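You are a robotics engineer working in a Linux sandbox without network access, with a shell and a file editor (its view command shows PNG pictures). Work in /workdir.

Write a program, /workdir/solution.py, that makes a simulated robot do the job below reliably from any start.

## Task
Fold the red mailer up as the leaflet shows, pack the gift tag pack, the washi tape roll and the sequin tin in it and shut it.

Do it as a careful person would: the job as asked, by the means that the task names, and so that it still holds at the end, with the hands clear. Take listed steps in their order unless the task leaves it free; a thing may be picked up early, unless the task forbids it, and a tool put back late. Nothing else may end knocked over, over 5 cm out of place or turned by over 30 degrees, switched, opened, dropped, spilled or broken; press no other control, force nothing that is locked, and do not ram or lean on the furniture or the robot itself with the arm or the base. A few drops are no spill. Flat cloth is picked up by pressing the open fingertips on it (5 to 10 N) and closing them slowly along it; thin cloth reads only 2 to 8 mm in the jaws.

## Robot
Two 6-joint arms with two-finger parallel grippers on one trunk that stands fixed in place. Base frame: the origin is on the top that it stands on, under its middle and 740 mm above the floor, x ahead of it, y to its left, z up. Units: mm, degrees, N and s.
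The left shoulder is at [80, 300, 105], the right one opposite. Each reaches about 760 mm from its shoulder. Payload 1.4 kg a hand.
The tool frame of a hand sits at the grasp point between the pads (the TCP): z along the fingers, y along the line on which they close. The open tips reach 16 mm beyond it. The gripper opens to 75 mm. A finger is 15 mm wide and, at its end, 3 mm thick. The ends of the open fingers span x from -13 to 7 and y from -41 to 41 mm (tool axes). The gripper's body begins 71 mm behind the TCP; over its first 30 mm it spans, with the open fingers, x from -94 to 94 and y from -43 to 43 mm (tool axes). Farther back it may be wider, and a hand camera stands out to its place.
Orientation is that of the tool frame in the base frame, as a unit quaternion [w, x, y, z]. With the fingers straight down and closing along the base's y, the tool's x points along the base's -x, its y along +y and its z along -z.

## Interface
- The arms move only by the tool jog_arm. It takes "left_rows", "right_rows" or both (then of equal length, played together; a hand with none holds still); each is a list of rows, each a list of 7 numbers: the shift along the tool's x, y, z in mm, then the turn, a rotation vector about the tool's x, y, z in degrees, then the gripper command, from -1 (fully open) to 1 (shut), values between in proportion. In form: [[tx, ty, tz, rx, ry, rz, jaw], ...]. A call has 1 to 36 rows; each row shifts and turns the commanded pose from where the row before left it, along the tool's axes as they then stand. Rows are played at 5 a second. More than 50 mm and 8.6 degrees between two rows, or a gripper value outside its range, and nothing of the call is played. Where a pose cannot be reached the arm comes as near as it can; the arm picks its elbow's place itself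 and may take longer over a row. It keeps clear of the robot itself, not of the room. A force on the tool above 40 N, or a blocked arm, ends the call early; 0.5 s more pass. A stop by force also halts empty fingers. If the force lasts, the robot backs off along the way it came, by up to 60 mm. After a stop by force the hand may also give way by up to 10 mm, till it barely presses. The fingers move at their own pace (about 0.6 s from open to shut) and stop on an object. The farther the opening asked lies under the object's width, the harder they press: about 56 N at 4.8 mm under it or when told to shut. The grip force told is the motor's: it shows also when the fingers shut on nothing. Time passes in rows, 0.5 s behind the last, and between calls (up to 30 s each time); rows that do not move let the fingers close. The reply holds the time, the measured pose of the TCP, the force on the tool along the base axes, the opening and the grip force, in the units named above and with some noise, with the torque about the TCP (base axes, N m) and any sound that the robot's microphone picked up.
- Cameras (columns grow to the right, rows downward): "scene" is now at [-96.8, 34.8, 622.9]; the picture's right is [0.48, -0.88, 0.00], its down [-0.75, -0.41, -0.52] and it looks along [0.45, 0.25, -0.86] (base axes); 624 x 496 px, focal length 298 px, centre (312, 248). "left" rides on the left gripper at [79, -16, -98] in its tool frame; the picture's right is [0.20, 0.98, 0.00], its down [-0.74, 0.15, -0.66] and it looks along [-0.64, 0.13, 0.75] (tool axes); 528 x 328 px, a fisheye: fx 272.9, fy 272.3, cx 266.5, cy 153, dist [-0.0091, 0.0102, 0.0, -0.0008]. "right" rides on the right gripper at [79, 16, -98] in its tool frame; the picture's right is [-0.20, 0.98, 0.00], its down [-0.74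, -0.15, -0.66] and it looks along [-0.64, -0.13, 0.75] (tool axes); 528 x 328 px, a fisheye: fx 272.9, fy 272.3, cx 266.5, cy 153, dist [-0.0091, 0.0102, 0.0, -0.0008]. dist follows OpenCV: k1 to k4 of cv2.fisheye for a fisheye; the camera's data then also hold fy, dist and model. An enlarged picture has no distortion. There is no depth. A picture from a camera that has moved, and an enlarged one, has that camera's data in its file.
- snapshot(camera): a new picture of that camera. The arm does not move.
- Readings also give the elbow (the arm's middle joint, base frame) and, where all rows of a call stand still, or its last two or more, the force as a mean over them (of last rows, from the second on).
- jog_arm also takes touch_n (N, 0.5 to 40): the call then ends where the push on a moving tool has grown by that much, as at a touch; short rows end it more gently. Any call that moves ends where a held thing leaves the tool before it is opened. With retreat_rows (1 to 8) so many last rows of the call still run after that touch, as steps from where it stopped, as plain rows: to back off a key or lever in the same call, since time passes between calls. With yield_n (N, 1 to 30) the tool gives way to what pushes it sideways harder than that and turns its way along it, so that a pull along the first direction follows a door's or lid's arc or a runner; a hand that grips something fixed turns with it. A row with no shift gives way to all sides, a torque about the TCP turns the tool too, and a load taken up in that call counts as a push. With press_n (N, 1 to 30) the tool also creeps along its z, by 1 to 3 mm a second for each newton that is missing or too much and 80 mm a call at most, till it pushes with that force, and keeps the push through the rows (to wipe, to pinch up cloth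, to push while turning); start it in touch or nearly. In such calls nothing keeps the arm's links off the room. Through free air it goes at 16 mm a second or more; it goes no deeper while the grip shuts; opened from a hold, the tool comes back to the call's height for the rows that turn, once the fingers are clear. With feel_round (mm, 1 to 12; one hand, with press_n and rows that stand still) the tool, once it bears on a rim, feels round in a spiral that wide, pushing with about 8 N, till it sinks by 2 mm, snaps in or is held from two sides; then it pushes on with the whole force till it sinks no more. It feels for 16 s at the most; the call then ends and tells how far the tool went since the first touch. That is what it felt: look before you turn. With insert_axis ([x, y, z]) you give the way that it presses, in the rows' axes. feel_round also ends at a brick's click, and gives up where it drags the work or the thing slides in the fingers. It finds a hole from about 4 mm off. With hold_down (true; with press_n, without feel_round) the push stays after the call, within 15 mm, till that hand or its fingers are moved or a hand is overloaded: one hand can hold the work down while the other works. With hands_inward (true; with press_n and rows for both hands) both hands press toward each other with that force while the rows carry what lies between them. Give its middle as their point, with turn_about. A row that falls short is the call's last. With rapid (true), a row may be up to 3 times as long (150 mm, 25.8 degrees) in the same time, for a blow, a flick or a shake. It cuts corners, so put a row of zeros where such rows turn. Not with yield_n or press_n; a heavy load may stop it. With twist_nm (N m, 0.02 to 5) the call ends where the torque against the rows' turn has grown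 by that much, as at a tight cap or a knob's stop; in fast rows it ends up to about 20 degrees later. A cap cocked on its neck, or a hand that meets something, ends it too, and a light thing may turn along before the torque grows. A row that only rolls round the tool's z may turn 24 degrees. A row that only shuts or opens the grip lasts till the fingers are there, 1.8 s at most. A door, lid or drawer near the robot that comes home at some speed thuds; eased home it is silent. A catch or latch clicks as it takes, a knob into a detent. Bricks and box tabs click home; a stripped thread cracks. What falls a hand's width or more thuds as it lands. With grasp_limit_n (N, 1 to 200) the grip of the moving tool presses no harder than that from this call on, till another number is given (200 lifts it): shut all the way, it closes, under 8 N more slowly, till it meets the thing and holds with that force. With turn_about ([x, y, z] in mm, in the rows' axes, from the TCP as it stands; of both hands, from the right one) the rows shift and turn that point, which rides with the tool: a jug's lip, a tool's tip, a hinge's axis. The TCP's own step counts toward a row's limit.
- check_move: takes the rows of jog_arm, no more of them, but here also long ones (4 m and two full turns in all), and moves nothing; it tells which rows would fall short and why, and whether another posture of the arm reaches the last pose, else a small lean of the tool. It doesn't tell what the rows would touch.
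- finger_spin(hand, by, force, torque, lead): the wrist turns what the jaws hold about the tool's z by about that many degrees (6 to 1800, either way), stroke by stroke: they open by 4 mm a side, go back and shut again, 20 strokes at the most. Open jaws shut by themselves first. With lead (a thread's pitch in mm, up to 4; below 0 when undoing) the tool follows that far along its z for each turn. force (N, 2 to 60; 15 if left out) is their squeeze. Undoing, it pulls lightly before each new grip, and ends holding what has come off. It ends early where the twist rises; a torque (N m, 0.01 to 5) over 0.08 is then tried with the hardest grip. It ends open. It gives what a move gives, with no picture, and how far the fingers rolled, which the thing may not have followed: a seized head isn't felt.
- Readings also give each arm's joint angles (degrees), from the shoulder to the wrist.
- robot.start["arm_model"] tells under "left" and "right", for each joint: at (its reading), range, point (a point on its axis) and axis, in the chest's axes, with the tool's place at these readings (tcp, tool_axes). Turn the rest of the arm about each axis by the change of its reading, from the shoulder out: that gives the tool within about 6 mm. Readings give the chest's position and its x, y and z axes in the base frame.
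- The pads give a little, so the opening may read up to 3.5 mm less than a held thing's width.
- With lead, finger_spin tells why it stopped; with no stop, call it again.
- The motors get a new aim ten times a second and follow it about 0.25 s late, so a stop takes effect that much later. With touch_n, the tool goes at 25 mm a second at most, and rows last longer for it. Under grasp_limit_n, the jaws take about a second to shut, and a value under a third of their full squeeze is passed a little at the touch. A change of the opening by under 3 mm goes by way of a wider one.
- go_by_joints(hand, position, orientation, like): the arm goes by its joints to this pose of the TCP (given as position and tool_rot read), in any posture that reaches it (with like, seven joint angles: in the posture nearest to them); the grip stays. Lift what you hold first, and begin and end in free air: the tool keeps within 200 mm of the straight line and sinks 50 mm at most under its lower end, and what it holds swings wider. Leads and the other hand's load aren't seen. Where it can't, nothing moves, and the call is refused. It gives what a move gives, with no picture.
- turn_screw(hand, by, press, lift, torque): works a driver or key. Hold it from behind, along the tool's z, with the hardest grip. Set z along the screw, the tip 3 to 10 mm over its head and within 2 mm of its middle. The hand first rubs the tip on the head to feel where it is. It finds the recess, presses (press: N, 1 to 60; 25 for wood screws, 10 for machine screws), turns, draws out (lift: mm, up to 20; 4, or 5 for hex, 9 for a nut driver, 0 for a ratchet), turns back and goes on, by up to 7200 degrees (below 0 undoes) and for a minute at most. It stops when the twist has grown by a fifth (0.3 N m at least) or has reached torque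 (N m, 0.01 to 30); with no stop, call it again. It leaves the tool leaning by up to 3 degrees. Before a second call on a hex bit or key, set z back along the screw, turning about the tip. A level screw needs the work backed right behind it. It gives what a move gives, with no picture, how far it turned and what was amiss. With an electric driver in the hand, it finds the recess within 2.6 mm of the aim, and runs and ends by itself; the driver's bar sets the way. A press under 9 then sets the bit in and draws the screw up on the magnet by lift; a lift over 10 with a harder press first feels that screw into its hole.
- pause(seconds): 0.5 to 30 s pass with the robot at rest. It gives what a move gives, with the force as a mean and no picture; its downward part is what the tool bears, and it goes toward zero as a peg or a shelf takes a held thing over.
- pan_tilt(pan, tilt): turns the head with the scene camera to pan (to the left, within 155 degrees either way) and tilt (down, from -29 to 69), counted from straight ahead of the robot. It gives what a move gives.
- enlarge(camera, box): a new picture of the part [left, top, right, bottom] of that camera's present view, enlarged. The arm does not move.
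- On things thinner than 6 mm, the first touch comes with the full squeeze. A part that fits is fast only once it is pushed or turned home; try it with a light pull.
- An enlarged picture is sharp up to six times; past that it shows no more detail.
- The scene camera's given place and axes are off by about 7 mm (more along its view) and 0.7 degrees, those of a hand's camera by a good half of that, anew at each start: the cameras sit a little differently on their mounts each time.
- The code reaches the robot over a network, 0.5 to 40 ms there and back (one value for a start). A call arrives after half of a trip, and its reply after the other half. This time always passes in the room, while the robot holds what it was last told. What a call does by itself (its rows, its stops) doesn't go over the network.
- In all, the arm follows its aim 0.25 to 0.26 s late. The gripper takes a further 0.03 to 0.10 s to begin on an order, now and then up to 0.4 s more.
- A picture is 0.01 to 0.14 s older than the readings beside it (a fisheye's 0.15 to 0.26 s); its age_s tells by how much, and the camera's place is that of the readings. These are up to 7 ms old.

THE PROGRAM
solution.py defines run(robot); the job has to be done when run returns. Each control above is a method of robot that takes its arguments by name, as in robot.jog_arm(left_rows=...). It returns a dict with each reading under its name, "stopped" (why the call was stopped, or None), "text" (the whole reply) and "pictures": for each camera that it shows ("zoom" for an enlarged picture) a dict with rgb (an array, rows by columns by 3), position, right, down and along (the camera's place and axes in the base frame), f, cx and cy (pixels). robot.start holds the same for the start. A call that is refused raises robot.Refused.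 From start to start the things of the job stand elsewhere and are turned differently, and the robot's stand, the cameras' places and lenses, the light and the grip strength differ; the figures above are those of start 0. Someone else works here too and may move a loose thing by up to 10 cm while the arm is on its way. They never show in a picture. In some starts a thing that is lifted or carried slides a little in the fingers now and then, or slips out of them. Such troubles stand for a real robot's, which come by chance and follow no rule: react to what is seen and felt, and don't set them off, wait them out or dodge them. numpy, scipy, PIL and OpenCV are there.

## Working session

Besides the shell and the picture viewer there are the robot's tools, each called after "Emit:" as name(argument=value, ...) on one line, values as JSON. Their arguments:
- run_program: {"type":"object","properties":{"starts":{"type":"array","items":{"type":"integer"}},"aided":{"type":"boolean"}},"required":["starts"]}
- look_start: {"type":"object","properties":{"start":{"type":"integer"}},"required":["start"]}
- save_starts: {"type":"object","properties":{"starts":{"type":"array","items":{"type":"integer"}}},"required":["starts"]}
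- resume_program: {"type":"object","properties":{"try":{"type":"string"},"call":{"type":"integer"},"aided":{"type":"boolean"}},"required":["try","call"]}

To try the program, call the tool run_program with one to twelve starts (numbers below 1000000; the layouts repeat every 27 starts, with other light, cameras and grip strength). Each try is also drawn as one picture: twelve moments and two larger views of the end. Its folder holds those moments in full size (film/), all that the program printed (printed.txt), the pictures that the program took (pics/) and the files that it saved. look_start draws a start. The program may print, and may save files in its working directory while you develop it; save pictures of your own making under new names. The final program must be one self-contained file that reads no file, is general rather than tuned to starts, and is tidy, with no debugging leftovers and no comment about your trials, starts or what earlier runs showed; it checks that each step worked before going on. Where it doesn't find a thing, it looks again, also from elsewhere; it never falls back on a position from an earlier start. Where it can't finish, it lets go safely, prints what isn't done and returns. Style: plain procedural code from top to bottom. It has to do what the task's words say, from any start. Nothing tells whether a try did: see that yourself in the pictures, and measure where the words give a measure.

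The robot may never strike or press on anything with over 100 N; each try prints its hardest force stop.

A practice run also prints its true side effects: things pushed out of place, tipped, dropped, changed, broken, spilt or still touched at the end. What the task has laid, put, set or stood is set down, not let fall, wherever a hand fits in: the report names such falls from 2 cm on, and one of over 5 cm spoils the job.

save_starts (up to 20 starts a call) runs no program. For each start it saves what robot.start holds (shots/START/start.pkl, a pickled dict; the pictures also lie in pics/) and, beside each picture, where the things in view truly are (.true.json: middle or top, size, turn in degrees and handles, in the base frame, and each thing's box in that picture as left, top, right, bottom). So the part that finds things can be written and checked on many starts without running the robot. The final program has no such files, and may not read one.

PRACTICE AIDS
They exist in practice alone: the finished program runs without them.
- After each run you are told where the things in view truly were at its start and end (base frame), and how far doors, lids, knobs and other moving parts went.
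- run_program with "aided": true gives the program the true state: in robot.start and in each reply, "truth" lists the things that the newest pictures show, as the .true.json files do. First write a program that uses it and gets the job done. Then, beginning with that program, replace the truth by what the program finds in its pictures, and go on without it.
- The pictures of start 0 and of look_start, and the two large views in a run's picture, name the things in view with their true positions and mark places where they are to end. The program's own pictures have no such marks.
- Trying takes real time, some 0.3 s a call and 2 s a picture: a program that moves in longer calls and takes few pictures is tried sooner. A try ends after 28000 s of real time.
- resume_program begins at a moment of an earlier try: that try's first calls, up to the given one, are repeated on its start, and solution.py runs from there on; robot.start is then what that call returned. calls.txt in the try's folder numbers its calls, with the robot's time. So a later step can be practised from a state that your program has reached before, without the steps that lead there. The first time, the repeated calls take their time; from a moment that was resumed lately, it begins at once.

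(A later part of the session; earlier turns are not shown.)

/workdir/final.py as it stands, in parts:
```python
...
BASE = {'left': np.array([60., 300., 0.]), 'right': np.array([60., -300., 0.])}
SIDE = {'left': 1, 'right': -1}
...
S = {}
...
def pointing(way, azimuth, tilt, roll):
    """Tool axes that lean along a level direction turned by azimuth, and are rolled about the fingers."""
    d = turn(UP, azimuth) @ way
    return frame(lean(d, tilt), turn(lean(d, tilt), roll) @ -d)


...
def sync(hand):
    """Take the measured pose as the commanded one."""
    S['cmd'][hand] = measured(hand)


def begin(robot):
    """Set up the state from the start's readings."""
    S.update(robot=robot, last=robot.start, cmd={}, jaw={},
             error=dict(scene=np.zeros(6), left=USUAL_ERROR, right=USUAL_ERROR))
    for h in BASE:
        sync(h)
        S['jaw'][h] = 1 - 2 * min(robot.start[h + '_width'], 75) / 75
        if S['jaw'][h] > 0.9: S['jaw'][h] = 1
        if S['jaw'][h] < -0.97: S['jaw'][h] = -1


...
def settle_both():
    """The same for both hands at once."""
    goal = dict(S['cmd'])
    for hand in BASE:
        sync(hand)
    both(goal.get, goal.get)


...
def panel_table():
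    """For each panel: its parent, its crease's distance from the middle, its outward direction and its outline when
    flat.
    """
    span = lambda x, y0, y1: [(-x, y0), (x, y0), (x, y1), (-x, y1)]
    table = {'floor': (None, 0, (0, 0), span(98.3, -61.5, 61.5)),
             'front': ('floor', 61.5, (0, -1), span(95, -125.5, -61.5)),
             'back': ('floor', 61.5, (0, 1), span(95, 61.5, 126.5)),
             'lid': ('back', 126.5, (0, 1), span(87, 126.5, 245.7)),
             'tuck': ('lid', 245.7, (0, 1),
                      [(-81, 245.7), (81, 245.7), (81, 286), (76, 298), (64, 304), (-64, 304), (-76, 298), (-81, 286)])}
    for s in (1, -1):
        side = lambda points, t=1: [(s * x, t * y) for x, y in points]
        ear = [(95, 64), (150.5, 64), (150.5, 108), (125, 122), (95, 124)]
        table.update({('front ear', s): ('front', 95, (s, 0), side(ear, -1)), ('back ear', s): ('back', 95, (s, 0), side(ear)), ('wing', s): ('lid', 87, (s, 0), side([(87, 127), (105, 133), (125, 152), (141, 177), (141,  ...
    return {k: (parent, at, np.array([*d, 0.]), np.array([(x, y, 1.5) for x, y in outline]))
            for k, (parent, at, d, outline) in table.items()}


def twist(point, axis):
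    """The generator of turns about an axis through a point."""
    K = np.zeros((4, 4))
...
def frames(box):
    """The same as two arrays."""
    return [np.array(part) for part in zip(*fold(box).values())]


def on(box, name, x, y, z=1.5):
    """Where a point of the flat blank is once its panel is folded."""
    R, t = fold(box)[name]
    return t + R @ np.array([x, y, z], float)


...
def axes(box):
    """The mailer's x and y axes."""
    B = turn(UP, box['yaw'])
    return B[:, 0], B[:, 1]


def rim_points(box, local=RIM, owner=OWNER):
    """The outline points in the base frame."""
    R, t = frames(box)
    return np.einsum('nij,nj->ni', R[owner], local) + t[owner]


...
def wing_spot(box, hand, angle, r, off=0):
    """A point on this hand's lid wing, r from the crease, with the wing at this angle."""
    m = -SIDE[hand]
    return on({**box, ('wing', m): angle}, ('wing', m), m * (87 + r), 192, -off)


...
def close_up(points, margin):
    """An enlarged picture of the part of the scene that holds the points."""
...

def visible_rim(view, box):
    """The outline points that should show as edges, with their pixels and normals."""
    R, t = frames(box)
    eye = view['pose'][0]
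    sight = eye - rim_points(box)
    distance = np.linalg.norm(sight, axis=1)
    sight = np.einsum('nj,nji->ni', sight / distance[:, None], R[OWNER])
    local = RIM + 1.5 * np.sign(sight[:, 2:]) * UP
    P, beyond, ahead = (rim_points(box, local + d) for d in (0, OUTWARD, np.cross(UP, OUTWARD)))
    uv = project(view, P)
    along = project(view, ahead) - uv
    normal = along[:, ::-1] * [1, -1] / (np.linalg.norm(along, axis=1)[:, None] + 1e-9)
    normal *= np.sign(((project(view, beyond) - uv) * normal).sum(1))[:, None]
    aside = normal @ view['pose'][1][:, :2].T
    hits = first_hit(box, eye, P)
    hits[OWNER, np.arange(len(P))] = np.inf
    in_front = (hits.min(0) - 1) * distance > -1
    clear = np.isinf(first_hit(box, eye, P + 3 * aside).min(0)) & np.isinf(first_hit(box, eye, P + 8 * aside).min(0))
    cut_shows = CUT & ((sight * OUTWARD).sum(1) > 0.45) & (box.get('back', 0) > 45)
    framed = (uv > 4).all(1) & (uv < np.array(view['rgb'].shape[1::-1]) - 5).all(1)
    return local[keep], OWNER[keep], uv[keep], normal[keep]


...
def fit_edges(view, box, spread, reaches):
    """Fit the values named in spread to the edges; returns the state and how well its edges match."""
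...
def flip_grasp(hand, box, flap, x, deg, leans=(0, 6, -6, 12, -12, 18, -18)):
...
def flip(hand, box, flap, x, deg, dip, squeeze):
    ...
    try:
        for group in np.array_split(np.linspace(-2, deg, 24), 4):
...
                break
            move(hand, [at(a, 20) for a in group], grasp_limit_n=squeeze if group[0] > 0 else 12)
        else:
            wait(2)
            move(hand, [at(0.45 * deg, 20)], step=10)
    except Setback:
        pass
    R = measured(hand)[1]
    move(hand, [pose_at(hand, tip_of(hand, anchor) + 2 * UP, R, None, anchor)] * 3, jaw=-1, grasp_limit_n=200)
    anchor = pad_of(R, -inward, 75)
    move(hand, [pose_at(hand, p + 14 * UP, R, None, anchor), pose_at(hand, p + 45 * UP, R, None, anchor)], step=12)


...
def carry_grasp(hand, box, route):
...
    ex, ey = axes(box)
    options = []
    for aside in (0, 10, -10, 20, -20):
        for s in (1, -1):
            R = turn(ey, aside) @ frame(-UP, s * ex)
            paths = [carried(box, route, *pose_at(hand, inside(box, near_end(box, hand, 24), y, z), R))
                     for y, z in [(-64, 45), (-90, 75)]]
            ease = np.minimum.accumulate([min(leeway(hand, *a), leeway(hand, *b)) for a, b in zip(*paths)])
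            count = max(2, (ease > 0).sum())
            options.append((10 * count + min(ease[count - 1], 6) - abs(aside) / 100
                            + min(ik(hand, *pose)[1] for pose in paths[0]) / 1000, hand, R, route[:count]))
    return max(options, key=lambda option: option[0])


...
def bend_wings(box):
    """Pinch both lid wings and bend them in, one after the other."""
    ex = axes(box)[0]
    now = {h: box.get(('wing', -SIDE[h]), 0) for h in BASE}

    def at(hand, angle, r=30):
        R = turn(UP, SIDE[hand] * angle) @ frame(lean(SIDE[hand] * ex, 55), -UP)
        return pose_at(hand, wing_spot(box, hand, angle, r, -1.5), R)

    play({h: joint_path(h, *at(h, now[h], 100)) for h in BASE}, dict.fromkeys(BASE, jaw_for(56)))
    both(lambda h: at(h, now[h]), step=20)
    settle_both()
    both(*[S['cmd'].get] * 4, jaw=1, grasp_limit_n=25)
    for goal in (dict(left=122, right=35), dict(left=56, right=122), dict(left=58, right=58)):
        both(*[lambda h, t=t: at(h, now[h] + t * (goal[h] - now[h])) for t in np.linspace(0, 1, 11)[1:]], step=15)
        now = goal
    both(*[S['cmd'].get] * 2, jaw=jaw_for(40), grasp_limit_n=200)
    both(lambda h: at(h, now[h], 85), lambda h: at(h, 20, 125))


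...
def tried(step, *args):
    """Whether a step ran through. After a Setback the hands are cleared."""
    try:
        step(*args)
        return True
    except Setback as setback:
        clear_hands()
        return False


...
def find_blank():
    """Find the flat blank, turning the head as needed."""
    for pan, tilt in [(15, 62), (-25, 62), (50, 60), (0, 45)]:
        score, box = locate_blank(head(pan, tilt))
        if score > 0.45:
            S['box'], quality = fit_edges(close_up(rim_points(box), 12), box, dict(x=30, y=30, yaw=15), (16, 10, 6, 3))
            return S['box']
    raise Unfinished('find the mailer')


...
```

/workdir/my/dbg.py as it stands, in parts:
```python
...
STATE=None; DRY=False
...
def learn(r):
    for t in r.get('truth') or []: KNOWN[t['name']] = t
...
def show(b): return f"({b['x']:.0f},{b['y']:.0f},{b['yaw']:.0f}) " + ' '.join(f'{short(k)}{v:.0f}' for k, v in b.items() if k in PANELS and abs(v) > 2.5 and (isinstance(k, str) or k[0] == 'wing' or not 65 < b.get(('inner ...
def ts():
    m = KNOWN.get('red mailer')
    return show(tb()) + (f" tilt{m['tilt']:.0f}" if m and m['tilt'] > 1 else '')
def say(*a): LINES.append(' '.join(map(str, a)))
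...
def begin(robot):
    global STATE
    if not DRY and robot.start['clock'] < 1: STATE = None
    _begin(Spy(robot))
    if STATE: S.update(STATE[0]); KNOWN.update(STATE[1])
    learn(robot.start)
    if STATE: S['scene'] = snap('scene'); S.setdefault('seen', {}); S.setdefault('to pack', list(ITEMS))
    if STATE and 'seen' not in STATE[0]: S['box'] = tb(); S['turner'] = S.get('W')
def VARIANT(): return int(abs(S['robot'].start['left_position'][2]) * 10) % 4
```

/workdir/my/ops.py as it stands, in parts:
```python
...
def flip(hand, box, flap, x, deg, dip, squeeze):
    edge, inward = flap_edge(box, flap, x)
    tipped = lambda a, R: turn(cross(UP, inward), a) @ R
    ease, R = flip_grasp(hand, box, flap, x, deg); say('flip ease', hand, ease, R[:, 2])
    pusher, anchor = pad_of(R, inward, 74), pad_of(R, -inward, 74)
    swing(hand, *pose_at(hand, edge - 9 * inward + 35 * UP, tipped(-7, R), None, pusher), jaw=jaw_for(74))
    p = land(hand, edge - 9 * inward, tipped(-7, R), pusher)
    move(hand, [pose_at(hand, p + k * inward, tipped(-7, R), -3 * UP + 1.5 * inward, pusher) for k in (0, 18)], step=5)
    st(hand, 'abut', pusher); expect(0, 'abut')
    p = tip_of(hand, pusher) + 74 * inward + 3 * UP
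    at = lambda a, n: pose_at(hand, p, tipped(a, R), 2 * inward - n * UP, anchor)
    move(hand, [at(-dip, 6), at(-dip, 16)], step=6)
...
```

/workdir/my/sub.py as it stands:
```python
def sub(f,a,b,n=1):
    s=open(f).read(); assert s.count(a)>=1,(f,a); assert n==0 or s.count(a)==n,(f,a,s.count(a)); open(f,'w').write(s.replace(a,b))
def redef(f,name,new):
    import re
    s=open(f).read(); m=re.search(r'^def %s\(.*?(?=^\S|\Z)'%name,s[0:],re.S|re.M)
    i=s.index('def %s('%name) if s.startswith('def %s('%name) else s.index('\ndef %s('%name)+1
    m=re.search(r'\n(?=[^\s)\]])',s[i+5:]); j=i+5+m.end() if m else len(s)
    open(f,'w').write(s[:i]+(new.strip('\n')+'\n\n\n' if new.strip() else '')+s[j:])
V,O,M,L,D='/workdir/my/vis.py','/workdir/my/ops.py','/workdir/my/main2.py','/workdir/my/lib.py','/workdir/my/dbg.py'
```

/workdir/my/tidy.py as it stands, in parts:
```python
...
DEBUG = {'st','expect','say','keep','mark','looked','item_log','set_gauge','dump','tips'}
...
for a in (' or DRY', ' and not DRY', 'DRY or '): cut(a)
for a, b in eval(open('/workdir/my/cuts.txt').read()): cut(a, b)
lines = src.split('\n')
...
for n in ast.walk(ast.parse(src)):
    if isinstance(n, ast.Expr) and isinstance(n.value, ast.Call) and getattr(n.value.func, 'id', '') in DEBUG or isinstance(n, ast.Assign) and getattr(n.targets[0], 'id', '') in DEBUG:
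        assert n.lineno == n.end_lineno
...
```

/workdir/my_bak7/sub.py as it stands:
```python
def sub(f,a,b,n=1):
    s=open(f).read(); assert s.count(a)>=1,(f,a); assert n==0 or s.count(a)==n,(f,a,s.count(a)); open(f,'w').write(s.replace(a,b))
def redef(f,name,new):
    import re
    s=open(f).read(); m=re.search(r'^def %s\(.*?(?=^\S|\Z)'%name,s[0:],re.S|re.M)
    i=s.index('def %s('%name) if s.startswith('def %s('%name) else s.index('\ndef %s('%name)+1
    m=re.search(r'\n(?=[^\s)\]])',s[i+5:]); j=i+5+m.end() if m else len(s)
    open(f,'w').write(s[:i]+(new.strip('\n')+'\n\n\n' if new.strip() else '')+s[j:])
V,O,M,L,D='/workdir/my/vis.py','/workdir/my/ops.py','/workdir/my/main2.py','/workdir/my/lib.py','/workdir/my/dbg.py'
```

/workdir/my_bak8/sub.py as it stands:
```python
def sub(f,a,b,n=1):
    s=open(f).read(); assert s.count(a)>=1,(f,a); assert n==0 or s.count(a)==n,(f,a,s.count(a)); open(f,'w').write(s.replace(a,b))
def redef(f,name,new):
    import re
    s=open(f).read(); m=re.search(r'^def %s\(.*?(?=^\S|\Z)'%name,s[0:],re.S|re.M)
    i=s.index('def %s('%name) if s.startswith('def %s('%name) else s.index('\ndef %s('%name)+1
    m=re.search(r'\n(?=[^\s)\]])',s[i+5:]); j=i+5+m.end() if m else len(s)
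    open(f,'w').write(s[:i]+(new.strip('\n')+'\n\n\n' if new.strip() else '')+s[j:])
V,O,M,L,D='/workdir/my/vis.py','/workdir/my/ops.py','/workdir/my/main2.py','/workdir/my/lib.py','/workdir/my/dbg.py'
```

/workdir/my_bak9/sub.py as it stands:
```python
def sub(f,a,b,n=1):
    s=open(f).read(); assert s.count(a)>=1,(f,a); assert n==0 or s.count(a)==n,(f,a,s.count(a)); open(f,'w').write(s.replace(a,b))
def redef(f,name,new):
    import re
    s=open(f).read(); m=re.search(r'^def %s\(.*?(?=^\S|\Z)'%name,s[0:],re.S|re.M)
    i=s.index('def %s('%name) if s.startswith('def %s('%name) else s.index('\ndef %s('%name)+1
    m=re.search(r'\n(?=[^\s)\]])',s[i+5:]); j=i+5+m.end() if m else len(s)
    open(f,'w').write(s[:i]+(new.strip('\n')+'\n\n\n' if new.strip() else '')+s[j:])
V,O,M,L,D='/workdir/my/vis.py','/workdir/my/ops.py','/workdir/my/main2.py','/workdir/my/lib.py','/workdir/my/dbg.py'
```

```bash
cd /workdir && python3 - <<'E'
exec(open('/workdir/my/sub.py').read())
sub('my/tidy.py',"getattr(n.targets[0], 'id', '') in DEBUG","getattr(n.targets[0], 'id', '') == 'tips'")
sub(L,"""        table.update({('front ear', s): ('front', 95, (s, 0), side(ear, -1)),
                      ('back ear', s): ('back', 95, (s, 0), side(ear)),
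                      ('wing', s): ('lid', 87, (s, 0), side([(87, 127), (105, 133), (125, 152), (141, 177), (141, 219), (87, 239)])),
                      ('outer', s): ('floor', 98.3, (s, 0), side([(98.3, -61.5), (163.3, -61.5), (163.3, 61.5), (98.3, 61.5)])),
                      ('top', s): (('outer', s), 163.3, (s, 0), side([(163.3, -58), (170.1, -58), (170.1, 58), (163.3, 58)])),
                      ('inner', s): (('top', s), 170.1, (s, 0), side([(170.1, -58), (231, -55.5), (231, 55.5), (170.1, 58)]))})
""","""        wing = [(87, 127), (105, 133), (125, 152), (141, 177), (141, 219), (87, 239)]
        table['front ear', s] = 'front', 95, (s, 0), side(ear, -1)
        table['back ear', s] = 'back', 95, (s, 0), side(ear)
        table['wing', s] = 'lid', 87, (s, 0), side(wing)
        table['outer', s] = 'floor', 98.3, (s, 0), side([(98.3, -61.5), (163.3, -61.5), (163.3, 61.5), (98.3, 61.5)])
        table['top', s] = ('outer', s), 163.3, (s, 0), side([(163.3, -58), (170.1, -58), (170.1, 58), (163.3, 58)])
        table['inner', s] = ('top', s), 170.1, (s, 0), side([(170.1, -58), (231, -55.5), (231, 55.5), (170.1, 58)])
""")
sub(V,"""def visible_rim(view, box):
    R, t = frames(box)
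""","""def visible_rim(view, box):
    R = frames(box)[0]
""")
sub(O,"""    ease, R = flip_grasp(hand, box, flap, x, deg); say('flip ease', hand, ease, R[:, 2])""","""    R = flip_grasp(hand, box, flap, x, deg)[1]""")
sub(O,"""    ex, ey = axes(box)
    p = on(box, 'tuck', 55 * m, 278)""","""    ex = axes(box)[0]
    p = on(box, 'tuck', 55 * m, 278)""")
sub(O,"""    ex, ey = axes(box)
    m = -SIDE[hand]
    R = pointing(-m * ex, 35 * m, 63, 50 * m)""","""    m = -SIDE[hand]
    R = pointing(-m * axes(box)[0], 35 * m, 63, 50 * m)""")
sub(M,"""            S['box'], quality = fit_edges(close_up(rim_points(box), 12), box, dict(x=30, y=30, yaw=15), (16, 10, 6, 3))
            say('blank', show(S['box']), '%.2f %.2f' % (score, quality), 'true', ts())""","""            S['box'] = fit_edges(close_up(rim_points(box), 12), box, dict(x=30, y=30, yaw=15), (16, 10, 6, 3))[0]
            say('blank', show(S['box']), '%.2f' % score, 'true', ts())""")
sub(L,"""    for h in BASE:
        sync(h)
        S['jaw'][h] = 1 - 2 * min(robot.start[h + '_width'], 75) / 75
        if S['jaw'][h] > 0.9: S['jaw'][h] = 1
        if S['jaw'][h] < -0.97: S['jaw'][h] = -1
""","""    for hand in BASE:
        sync(hand)
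        S['jaw'][hand] = -1
""")
sub(D,"    learn(robot.start)\n","    learn(robot.start)\n    for h in BASE:\n        j = 1 - 2 * min(robot.start[h + '_width'], 75) / 75\n        if STATE: S['jaw'][h] = 1 if j > 0.9 else -1 if j < -0.97 else j\n")
open('my/cuts.txt','w').write(repr([("""    except Setback as setback:
        say('SETBACK'""","""    except Setback:
        say('SETBACK'""")]))
E
python3 my/tidy.py; sed -n 1,60p final.py; sed -n '/^# ---- Moves on the blank/,/^# ---- Moves for packing/p' final.py
```

```text
dropped: ['force']
unused local roomy {'box'}
2358 lines
"""Fold a red mailer from its flat blank, pack three things in it and shut it.

The flat blank serves as the target on which arms and cameras are calibrated. From then on a model of its
panels is fitted to a picture after every step, which tells whether the step worked and where the next one
has to act. Card springs back, so each crease is bent past its final angle and held there for a moment.
Units: mm, degrees, N and s. A pose is a pair of a position P and a matrix of axes R, in the base frame.
"""
import re
from contextlib import suppress
from itertools import product, takewhile

import cv2
import numpy as np
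from scipy.ndimage import map_coordinates
from scipy.optimize import least_squares
from scipy.spatial.distance import cdist
from scipy.spatial.transform import Rotation as Rot


# ---- The robot -------------------------------------------------------------------------------------------------------

UP = np.array([0., 0., 1.])

# Where each arm stands, and the sign of y on its side.
BASE = {'left': np.array([60., 300., 0.]), 'right': np.array([60., -300., 0.])}
SIDE = {'left': 1, 'right': -1}
OTHER = {'left': 'right', 'right': 'left'}

# Per joint: range (degrees), stiffness (N mm per radian), and sag under the hand's weight (degrees per mm of lever).
LIMITS = np.array([[-148, 148], [-88, 118], [2, 175], [-88, 88], [-88, 88], [-118, 118]], float)
STIFF = np.array([80., 80, 60, 10, 12, 10]) * 1000
SAG = np.array([0, 0.45 / 400, 0.4 / 400, 0.35 / 100, 0.8 / 100, 0])

# An arm's errors, as expected before calibration: six joint offsets, shift, tilt and scale of the arm, then shift and
# turn of its camera.
USUAL_ERROR = np.array([0, 0, 0, 0, 0, 0, 0, 0, 0, 0, -0.7, -0.6, 0, 0, 0, 0, 0, 0])
ERROR_SPREAD = np.array([1, 1, 1, 2, 2, 2.5, 4, 4, 2, 0.3, 0.3, 0.4, 4, 4, 4, 0.4, 0.4, 0.4])

# In the tool frame: the closed fingertips, the front corners of the open ones, and points on the hull of the hand.
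TIP = np.array([-1., 0, 15.])
FINGER_ENDS = np.array([[5, -39, 15.5], [5, 39, 15.5]])
GRIPPER = [(x, k * y, z) for k in (-1, 0, 1)
           for x, y, z in [(0, 6, 14), (-37, 10, -15), (-95, 25, -57), (-95, 45, -72), (-95, 45, -100), (-45, 48, -75),
                           (5, 48, -75), (-66, 22, -195), (-22, 22, -195)]]
HULL = {hand: np.array(GRIPPER + [(x, -m * y, -98) for x in (62, 96) for y in (0, 32)]) for hand, m in SIDE.items()}

# What the program knows: the last reply, commanded poses, calibration, the mailer's state, holds and things seen.
S = {}


class Setback(Exception):
    """A step went wrong in a way that can be tried again."""


class Unfinished(Exception):
    """A step failed as often as it may be tried."""


# ---- Geometry --------------------------------------------------------------------------------------------------------

# ---- Moves on the blank ----------------------------------------------------------------------------------------------

def slide(box, goal):
    """Drag the flat blank towards the goal under a fingertip."""
    d = inside(goal, 0, 0, 0) - inside(box, 0, 0, 0)
    d *= min(1.7, 190 / np.linalg.norm(d))

    def merit(choice):
        hand, p, R = choice
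        return min(3, *(leeway(hand, *pose_at(hand, q, R)) for q in (p, p + 50 * UP, p + d, p + d + 40 * UP)))

    spots = [(hand, inside(box, x, y, 3)) for hand in nearest_first(inside(box, 0, 0, 0))
             for x, y in [(0, 0), (0, 95), (0, 186), (130, 0), (-130, 0)]]
    hand, p, R = max(((hand, p, leaning(hand, p + d / 2, tilt)) for hand, p in spots for tilt in (0, 8, 15)), key=merit)
    reach(hand, p + 20 * UP, R, 1, 30)
    p = land(hand, p, R)
    move(hand, [pose_at(hand, p + d * k, R, -4 * UP + 4 * unit(d)) for k in (0, 0.5, 1)], step=12)
    S['held', hand] = p, R
    unpress(hand, 50)


def shove(box, degrees):
    """Turn the flat blank by pushing sideways on its tuck flap."""
    m, stops = np.sign(degrees), [pivoted(box, a) for a in np.linspace(0, degrees, 6)]
    p, middle = inside(box, 104 * m, 268, 0), inside(stops[2], 80 * m, 264, 0)
    hand = nearest_first(middle)[0]
    R = max((leaning(hand, middle, tilt) for tilt in (15, 25, 35)),
            key=lambda R: min(6, leeway(hand, *pose_at(hand, p + 3 * UP, R))))
    reach(hand, p + 20 * UP, R, 1, 30)
    land(hand, p, R)
    for stop in stops:
        move(hand, [pose_at(hand, inside(stop, 82 * m, 264, tip_of(hand)[2]), R, -4 * UP - 1.5 * m * axes(stop)[0])],
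             step=8)
    S['held', hand] = p, R
    unpress(hand, 50)


def flip_grasp(hand, box, flap, x, deg, leans=(0, 6, -6, 12, -12, 18, -18)):
    """The margin and the tool axes of the best posture for flip()."""
    edge, inward = flap_edge(box, flap, x)
    across, options = cross(UP, inward), []
    for aside in leans:
        for s in (1, -1):
            R = turn(inward, aside) @ frame(-UP, s * across)
            poses = [pose_at(hand, edge + 74 * inward + h * UP, turn(across, a) @ R, None, pad_of(R, -inward, 74))
                     for a, h in [(-7, 33), (-7, 3), (deg / 2, 43), (deg, 3)]]
            P, Q = poses[-1]
            ease = min((P + HULL[hand] @ Q.T)[HULL[hand][:, 2] < -50, 2].min() / 3 - 4,
                       *(leeway(hand, *pose) for pose in poses))
            options.append((min(ease, 4) - abs(aside) / 100 + min(ik(hand, *pose)[1] for pose in poses) / 1000, R))
    return max(options, key=lambda option: option[0])


def flip(hand, box, flap, x, deg, dip, squeeze):
    """Raise a flat flap: one finger pins its crease, the other draws its edge up as the jaws close and the hand tips.
    """
    edge, inward = flap_edge(box, flap, x)
    tipped = lambda a, R: turn(cross(UP, inward), a) @ R
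    R = flip_grasp(hand, box, flap, x, deg)[1]
    pusher, anchor = pad_of(R, inward, 74), pad_of(R, -inward, 74)
    swing(hand, *pose_at(hand, edge - 9 * inward + 35 * UP, tipped(-7, R), None, pusher), jaw=jaw_for(74))
    p = land(hand, edge - 9 * inward, tipped(-7, R), pusher)
    move(hand, [pose_at(hand, p + k * inward, tipped(-7, R), -3 * UP + 1.5 * inward, pusher) for k in (0, 18)], step=5)
    p = tip_of(hand, pusher) + 74 * inward + 3 * UP
    at = lambda a, n: pose_at(hand, p, tipped(a, R), 2 * inward - n * UP, anchor)
    move(hand, [at(-dip, 6), at(-dip, 16)], step=6)
    r = grip(hand, 1, 6, grasp_limit_n=12)
    gap = r[hand + '_width']
    p, anchor = p - (74 - gap) / 2 * inward, pad_of(R, -inward, gap)
    try:
        for group in np.array_split(np.linspace(-2, deg, 24), 4):
            if S['last'][hand + '_width'] < 53:
                break
            move(hand, [at(a, 20) for a in group], grasp_limit_n=squeeze if group[0] > 0 else 12)
        else:
            wait(2)
            move(hand, [at(0.45 * deg, 20)], step=10)
    except Setback:
        pass
    R = measured(hand)[1]
    move(hand, [pose_at(hand, tip_of(hand, anchor) + 2 * UP, R, None, anchor)] * 3, jaw=-1, grasp_limit_n=200)
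    anchor = pad_of(R, -inward, 75)
    move(hand, [pose_at(hand, p + 14 * UP, R, None, anchor), pose_at(hand, p + 45 * UP, R, None, anchor)], step=12)


def pinch_front(hand, box, x, R):
    """Grip the half-raised front wall from above and stand it up."""
    angle = np.radians(box['front'])
    edge_y, edge_z = -61.5 - 64 * np.cos(angle), 1.5 + 64 * np.sin(angle)
    depth = min(26, edge_z - 7)
    p = inside(box, x, max(edge_y + 27, -88), edge_z - depth)
    reach(hand, p, R, -1, depth + 25)
    move(hand, [pose_at(hand, p + 12 * UP, R)])
    settle(hand, tries=1)
    move(hand, [pose_at(hand, p, R)], step=10)
    grip(hand, 1, 5, grasp_limit_n=16)
    move(hand, [pose_at(hand, inside(box, x, -68, 66 - depth), R)], step=5)
    grip(hand, 1, 3, grasp_limit_n=200)


def carried(box, route, P, R):
    """The hand's poses as it goes with the mailer along a route."""
    P, R = (P - inside(box, 0, 0, 0)) @ turn(UP, box['yaw']), turn(UP, -box['yaw']) @ R
    return [(inside(stop, *P), turn(UP, stop['yaw']) @ R) for stop in route]


def carry_grasp(hand, box, route):
    """The grip on the front wall that gets farthest along the route: (merit, hand, axes, part of the route)."""
    ex, ey = axes(box)
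    options = []
    for aside in (0, 10, -10, 20, -20):
        for s in (1, -1):
            R = turn(ey, aside) @ frame(-UP, s * ex)
            paths = [carried(box, route, *pose_at(hand, inside(box, near_end(box, hand, 24), y, z), R))
                     for y, z in [(-64, 45), (-90, 75)]]
            ease = np.minimum.accumulate([min(leeway(hand, *a), leeway(hand, *b)) for a, b in zip(*paths)])
            count = max(2, (ease > 0).sum())
            options.append((10 * count + min(ease[count - 1], 6) - abs(aside) / 100
                            + min(ik(hand, *pose)[1] for pose in paths[0]) / 1000, hand, R, route[:count]))
    return max(options, key=lambda option: option[0])


def carry(hand, box, R, route):
    """Move the blank along a route by its front wall."""
    ey = axes(box)[1]
    pinch_front(hand, box, near_end(box, hand, 24), R)
    p = tip_of(hand)
    p = p + (-64 - (p - inside(box, 0, 0, 0)) @ ey) * ey + 4 * UP
    poses = carried(box, route, *pose_at(hand, p, R))
    move(hand, [(P - k * axes(stop)[1], Q) for (P, Q), stop, k in zip(poses, route, np.linspace(0, 10, len(route)))],
         step=20)
    settle(hand, tries=1)
    shift(hand, -4 * UP)
    P, R = S['cmd'][hand]
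    move(hand, [(P - 18 * axes(route[-1])[1], R)] * 3, jaw=-1)
    back_off(hand, 40)


def pin_floor(box, hand):
    """Hold the floor down with the closed fingers."""
    ey = axes(box)[1]
    p = inside(box, 10 * SIDE[hand], -15, 3)
    R = tool(hand, p, lean(ey, 43), ey)
    reach(hand, p + 12 * UP, R, 1, 80)
    press(hand, p, R, 18, 4 * ey)


def facing_crease(box, hand, tilt):
    """Tool axes that point at the back crease from beyond the lid."""
    ey = axes(box)[1]
    return frame(lean(-ey, tilt), tool(hand, over_crease(box, hand, 260, 5), lean(-ey, 55), UP)[:, 0])


def lift_lid(box, hand):
    """Take the raised tuck flap and swing lid and back wall up, so that a finger fits under them."""
    pad = pad_of(facing_crease(box, hand, 55), UP, 40)

    def below(r, z, tilt):
        return pose_at(hand, over_crease(box, hand, r, 0) + z * UP, facing_crease(box, hand, tilt), None, pad)

    swing(hand, *below(258, 40, 58), jaw=jaw_for(40))
    level = np.clip(58 * np.sin(np.radians(box['tuck'])) - 4, 9, 16)
    move(hand, [below(258, level, 60)])
    settle(hand, tries=1)
    move(hand, [below(222, level + 2, 62)], step=8)

    def at(back, lid, tuck):
        p = on({**box, 'back': back, 'lid': lid, 'tuck': tuck}, 'tuck', 15 * SIDE[hand], 280)
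        return pose_at(hand, p, facing_crease(box, hand, 90 - back - lid - tuck))

    move(hand, [at(4, 8, 14)], step=12)
    grip(hand, 1, 3)
    for back, lid, tuck in [(25, 12, 0), (50, 10, -5), (75, 8, -22)]:
        move(hand, [at(back - short, lid, tuck) for short in (14, 7, 0)], step=20)
    move(hand, [at(60, 10, -12), at(48, 10, -5), at(35, 10, 0)], step=20)
    grip(hand, jaw_for(30), 2)
    back_off(hand, 45)


def crease_back(box, hand):
    """Push the back wall well past upright, so that it springs back to stand."""

    def at(r, angle, tilt, aside=0, newtons=0):
        R = turn(UP, SIDE[hand] * aside) @ facing_crease(box, hand, tilt)
        return pose_at(hand, over_crease(box, hand, r, angle), R,
                       newtons * fold({**box, 'back': angle})['back'][0][:, 2])

    move(hand, [at(280, 20, 62, 5), at(265, 12, 66, 10), at(215, 13, 70, 15)], step=25, jaw=1)
    move(hand, [at(205, 35, 78, 20), at(195, 54, 80, 20)], step=20)
    move(hand, [at(140, 54, 80, 20), at(90, 52, 76, 18), at(54, 50, 70, 12)], step=15)
    for angle, tilt, newtons in [(70, 64, 5), (90, 60, 5), (115, 55, 6), (135, 48, 7), (147, 42, 9), (159, 37, 14)]:
        move(hand, [at(48, angle, tilt, 0, newtons)], step=8)
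    wait(8)
    move(hand, [at(52, 115, 52), at(55, 85, 58), at(75, 55, 60), at(140, 30, 55)], step=15)


# ---- Moves on the walls ----------------------------------------------------------------------------------------------

def hold_wall(box, hand, goal):
    """Grip the front wall from the side, bring the blank to the goal and hold it down there."""
    ex, ey = axes(box)
    m = -SIDE[hand]
    y = -61.5 - 32 * np.cos(np.radians(box['front']))
    p = on(box, 'floor', 35 * m, y, 22)
    R = tool(hand, p, lean(-m * ex, 32), ey)
    reach(hand, p, R, -1, 70)
    move(hand, [pose_at(hand, p, R)], step=15)
    settle(hand, tries=1)
    R = turn(ex, 7) @ R
    move(hand, [pose_at(hand, p + (-64 - y) * 0.6 * ey + 4 * UP, R)] * 2, jaw=0)
    grip(hand, 1, 3, grasp_limit_n=16)
    grip(hand, 1, 2, grasp_limit_n=200)
    z = tip_of(hand)[2]
    p, R = on(goal, 'floor', 35 * m, -64.5, z), turn(UP, goal['yaw'] - box['yaw']) @ R
    move(hand, [pose_at(hand, p + 6 * UP, R)], step=15)
    settle(hand, tries=1)
    move(hand, [pose_at(hand, p, R), pose_at(hand, p, R, -14 * UP)], step=10)
    S['held', hand] = p, R


def upright_front(box, hand):
    """Set the held front wall square."""
    ex, ey = axes(box)
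    p, R = S['held', hand]
    p, R = S['held', hand] = p + 3 * ey, turn(ex, -8) @ R
    move(hand, [pose_at(hand, p, R), pose_at(hand, p, R, -14 * UP)], step=8)


def fold_ear(box, hand, wall):
    """Sweep an ear well past square, so that it springs back to square."""
    ex, ey = axes(box)
    m, d = -SIDE[hand], PANELS[wall][2][1]
    ear = (wall + ' ear', m)
    spot = lambda a, r, off=0: on({**box, ear: a}, ear, m * (95 + r), d * 88, -off)
    R = frame(lean(-m * ex, 56), -ey) if d > 0 else tool(hand, spot(0, 40), lean(-m * ex, 54), ey)
    swung = lambda a: turn(UP, -m * (d > 0) * np.interp(a, [-40, -12, 30, 122], [-13, 0, 0, 42])) @ R
    start = box.get(ear, 0)
    behind = spot(start, 46, np.interp(start, [-40, -12], [30, 16]))
    reach(hand, behind, swung(start), 1, 60)
    move(hand, [pose_at(hand, behind, swung(start))])
    settle(hand, tries=1)
    for group in [(20, 45), (70, 95), (120, 148)]:
        move(hand, [pose_at(hand, spot(a, 42), swung(a), 3 * unit(spot(a, 42, -1) - spot(a, 42))) for a in group],
             step=8)
    wait(5)
    move(hand, [pose_at(hand, spot(a, r), swung(a)) for a, r in [(130, 46), (95, 50), (60, 60)]], step=15)
    back_off(hand, 50)


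def square_back(box, hand, seconds):
    """Push the back wall upright for a while."""
    ex, ey = axes(box)
    m = -SIDE[hand]
    R = frame(lean(-m * ex, 60), -ey)
    at = lambda x, y, z, F=None: pose_at(hand, on(box, 'floor', m * x, y, z), R, F)
    swing(hand, *at(135, 105, 55), jaw=1)
    move(hand, [at(80, 105, 36)], step=15)
    move(hand, [at(80, 68, 40, -2 * ey), at(80, 66, 40, -5 * ey)], step=8)
    wait(seconds)
    move(hand, [at(80, 66, 40), at(85, 88, 40), at(150, 88, 50)], step=8)


def sideways(box, hand, tilt, forward=0):
    """Tool axes for work on this hand's side wall."""
    ex, ey = axes(box)
    return turn(ex, forward) @ frame(lean(SIDE[hand] * ex, tilt), -ey)


def roll_side(box, hand):
    """Get under a flat side flap, raise it and roll it over the ears, ending with the jaws astride."""
    holder, m = OTHER[hand], -SIDE[hand]
    held, square = S['held', holder]
    pivot, Q = inside(box, -98 * m, 0, 0), turn(axes(box)[1], -9 * m)
    below = lambda x: pose_at(hand, inside(box, x * m, 0, 14), sideways(box, hand, 56))
    reach(hand, inside(box, 250 * m, 0, 14), sideways(box, hand, 56), 1, 30)
    move(holder, [pose_at(holder, held, square), pose_at(holder, pivot + Q @ (held - pivot) + 3 * UP, Q @ square)],
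         step=8)
    move(hand, [below(250)])
    settle(hand, tries=1)
    move(hand, [below(208)], step=10)
    upright_front(box, holder)

    def at(o, t, i, tilt, forward, newtons, gap=0):
        shape, R = {**box, ('outer', m): o, ('top', m): t, ('inner', m): i}, sideways(box, hand, tilt, forward)
        return pose_at(hand, on(shape, ('inner', m), 208 * m, -5, 0), R, newtons * fold(shape)['inner', m][0][:, 2],
                       pad_of(R, m * axes(box)[0], gap))

    move(hand, [at(20, 3, 5, 56, 0, 1), at(40, 5, 10, 52, 0, 1), at(62, 8, 12, 45, 5, 2)], step=8)
    for newtons in (3, 7):
        move(hand, [at(82, 12, 18, 35, 12, 2), at(85, 25, 30, 25, 20, newtons)], step=8)
        if abs((tip_of(hand) - inside(box, 0, 0, 0)) @ axes(box)[0]) < 86:
            break
    else:
        raise Setback('the side wall does not roll over')
    for gap in (20, 40, 58):
        move(hand, [at(85, 25, 30, 25, 20, 3, gap)] * 2, jaw=jaw_for(gap))
    move(hand, [at(85, 40, 45, 18, 25, 4, 58)], step=8)


def catch_side(box, hand):
    """Stand up a side wall that has sprung half open, ending with the jaws astride."""
    m = -SIDE[hand]
    out, start = m * axes(box)[0], box['outer', m]
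    upright_front(box, OTHER[hand])

    def at(angle, off, newtons=0):
        R = sideways(box, hand, np.clip(98 - angle, 0, 58), 25)
        p = on({**box, ('outer', m): angle}, ('outer', m), 148 * m, -5, 0)
        return pose_at(hand, p + off * out, R, -newtons * out, pad_of(R, -out, 72))

    reach(hand, inside(box, 250 * m, 0, 40), sideways(box, hand, 56), jaw_for(72), 30)
    move(hand, [at(start, 60), at(start, 20)], step=15)
    settle(hand, tries=1)
    for angle in np.linspace(start, 88, 4)[1:]:
        move(hand, [at(angle, 0, 2)], step=8)


def comb_side(box, hand):
    """Lower the closing jaws over the side wall, which turns its inner leaf down."""
    m, R = -SIDE[hand], sideways(box, hand, 0, 25)
    for z, gap in [(55, 58), (40, 50), (30, 40), (24, 32)]:
        move(hand, [pose_at(hand, inside(box, 104 * m, -5, z), R, -3 * UP, pad_of(R, -m * axes(box)[0], gap))], step=5,
             jaw=jaw_for(gap))
        if tip_of(hand)[2] > z + 21:
            raise Setback('a finger came down on the side wall')


def lock_side(box, hand):
    """Pinch the double wall and drag it down until its tabs click into the floor."""
    at = lambda z, F=None: pose_at(hand, inside(box, -94 * SIDE[hand], 17, z), sideways(box, hand, 0, 42), F)
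    clicks = S['clicks']
    for newtons in (6, 6, 12):
        move(hand, [at(24)], step=6)
        for _ in range(7):
            squeezed = grip(hand, 1, 3, grasp_limit_n=200)[hand + '_width']
            if squeezed <= 11.5:
                break
            grip(hand, 1, 3, grasp_limit_n=5)
        if not 6 < squeezed <= 11.5:
            break
        if grip(hand, 1, 3, grasp_limit_n=newtons)[hand + '_finger_force'] > newtons + 9:
            grip(hand, jaw_for(13))
            grip(hand, 1, 6, grasp_limit_n=newtons)
        move(hand, [at(9)], step=3)
        move(hand, [at(9, -18 * UP)], step=3)
        move(hand, [at(9)], step=10)
        grip(hand, jaw_for(14))
        if S['clicks'] > clicks:
            break
        move(hand, [at(36)], step=8)
    grip(hand, jaw_for(36 if S['clicks'] > clicks else 70), grasp_limit_n=200)
    move(hand, [pose_at(hand, inside(box, -94 * SIDE[hand], -43, 90), sideways(box, hand, 0, 25))])


# ---- Moves for packing -----------------------------------------------------------------------------------------------
```

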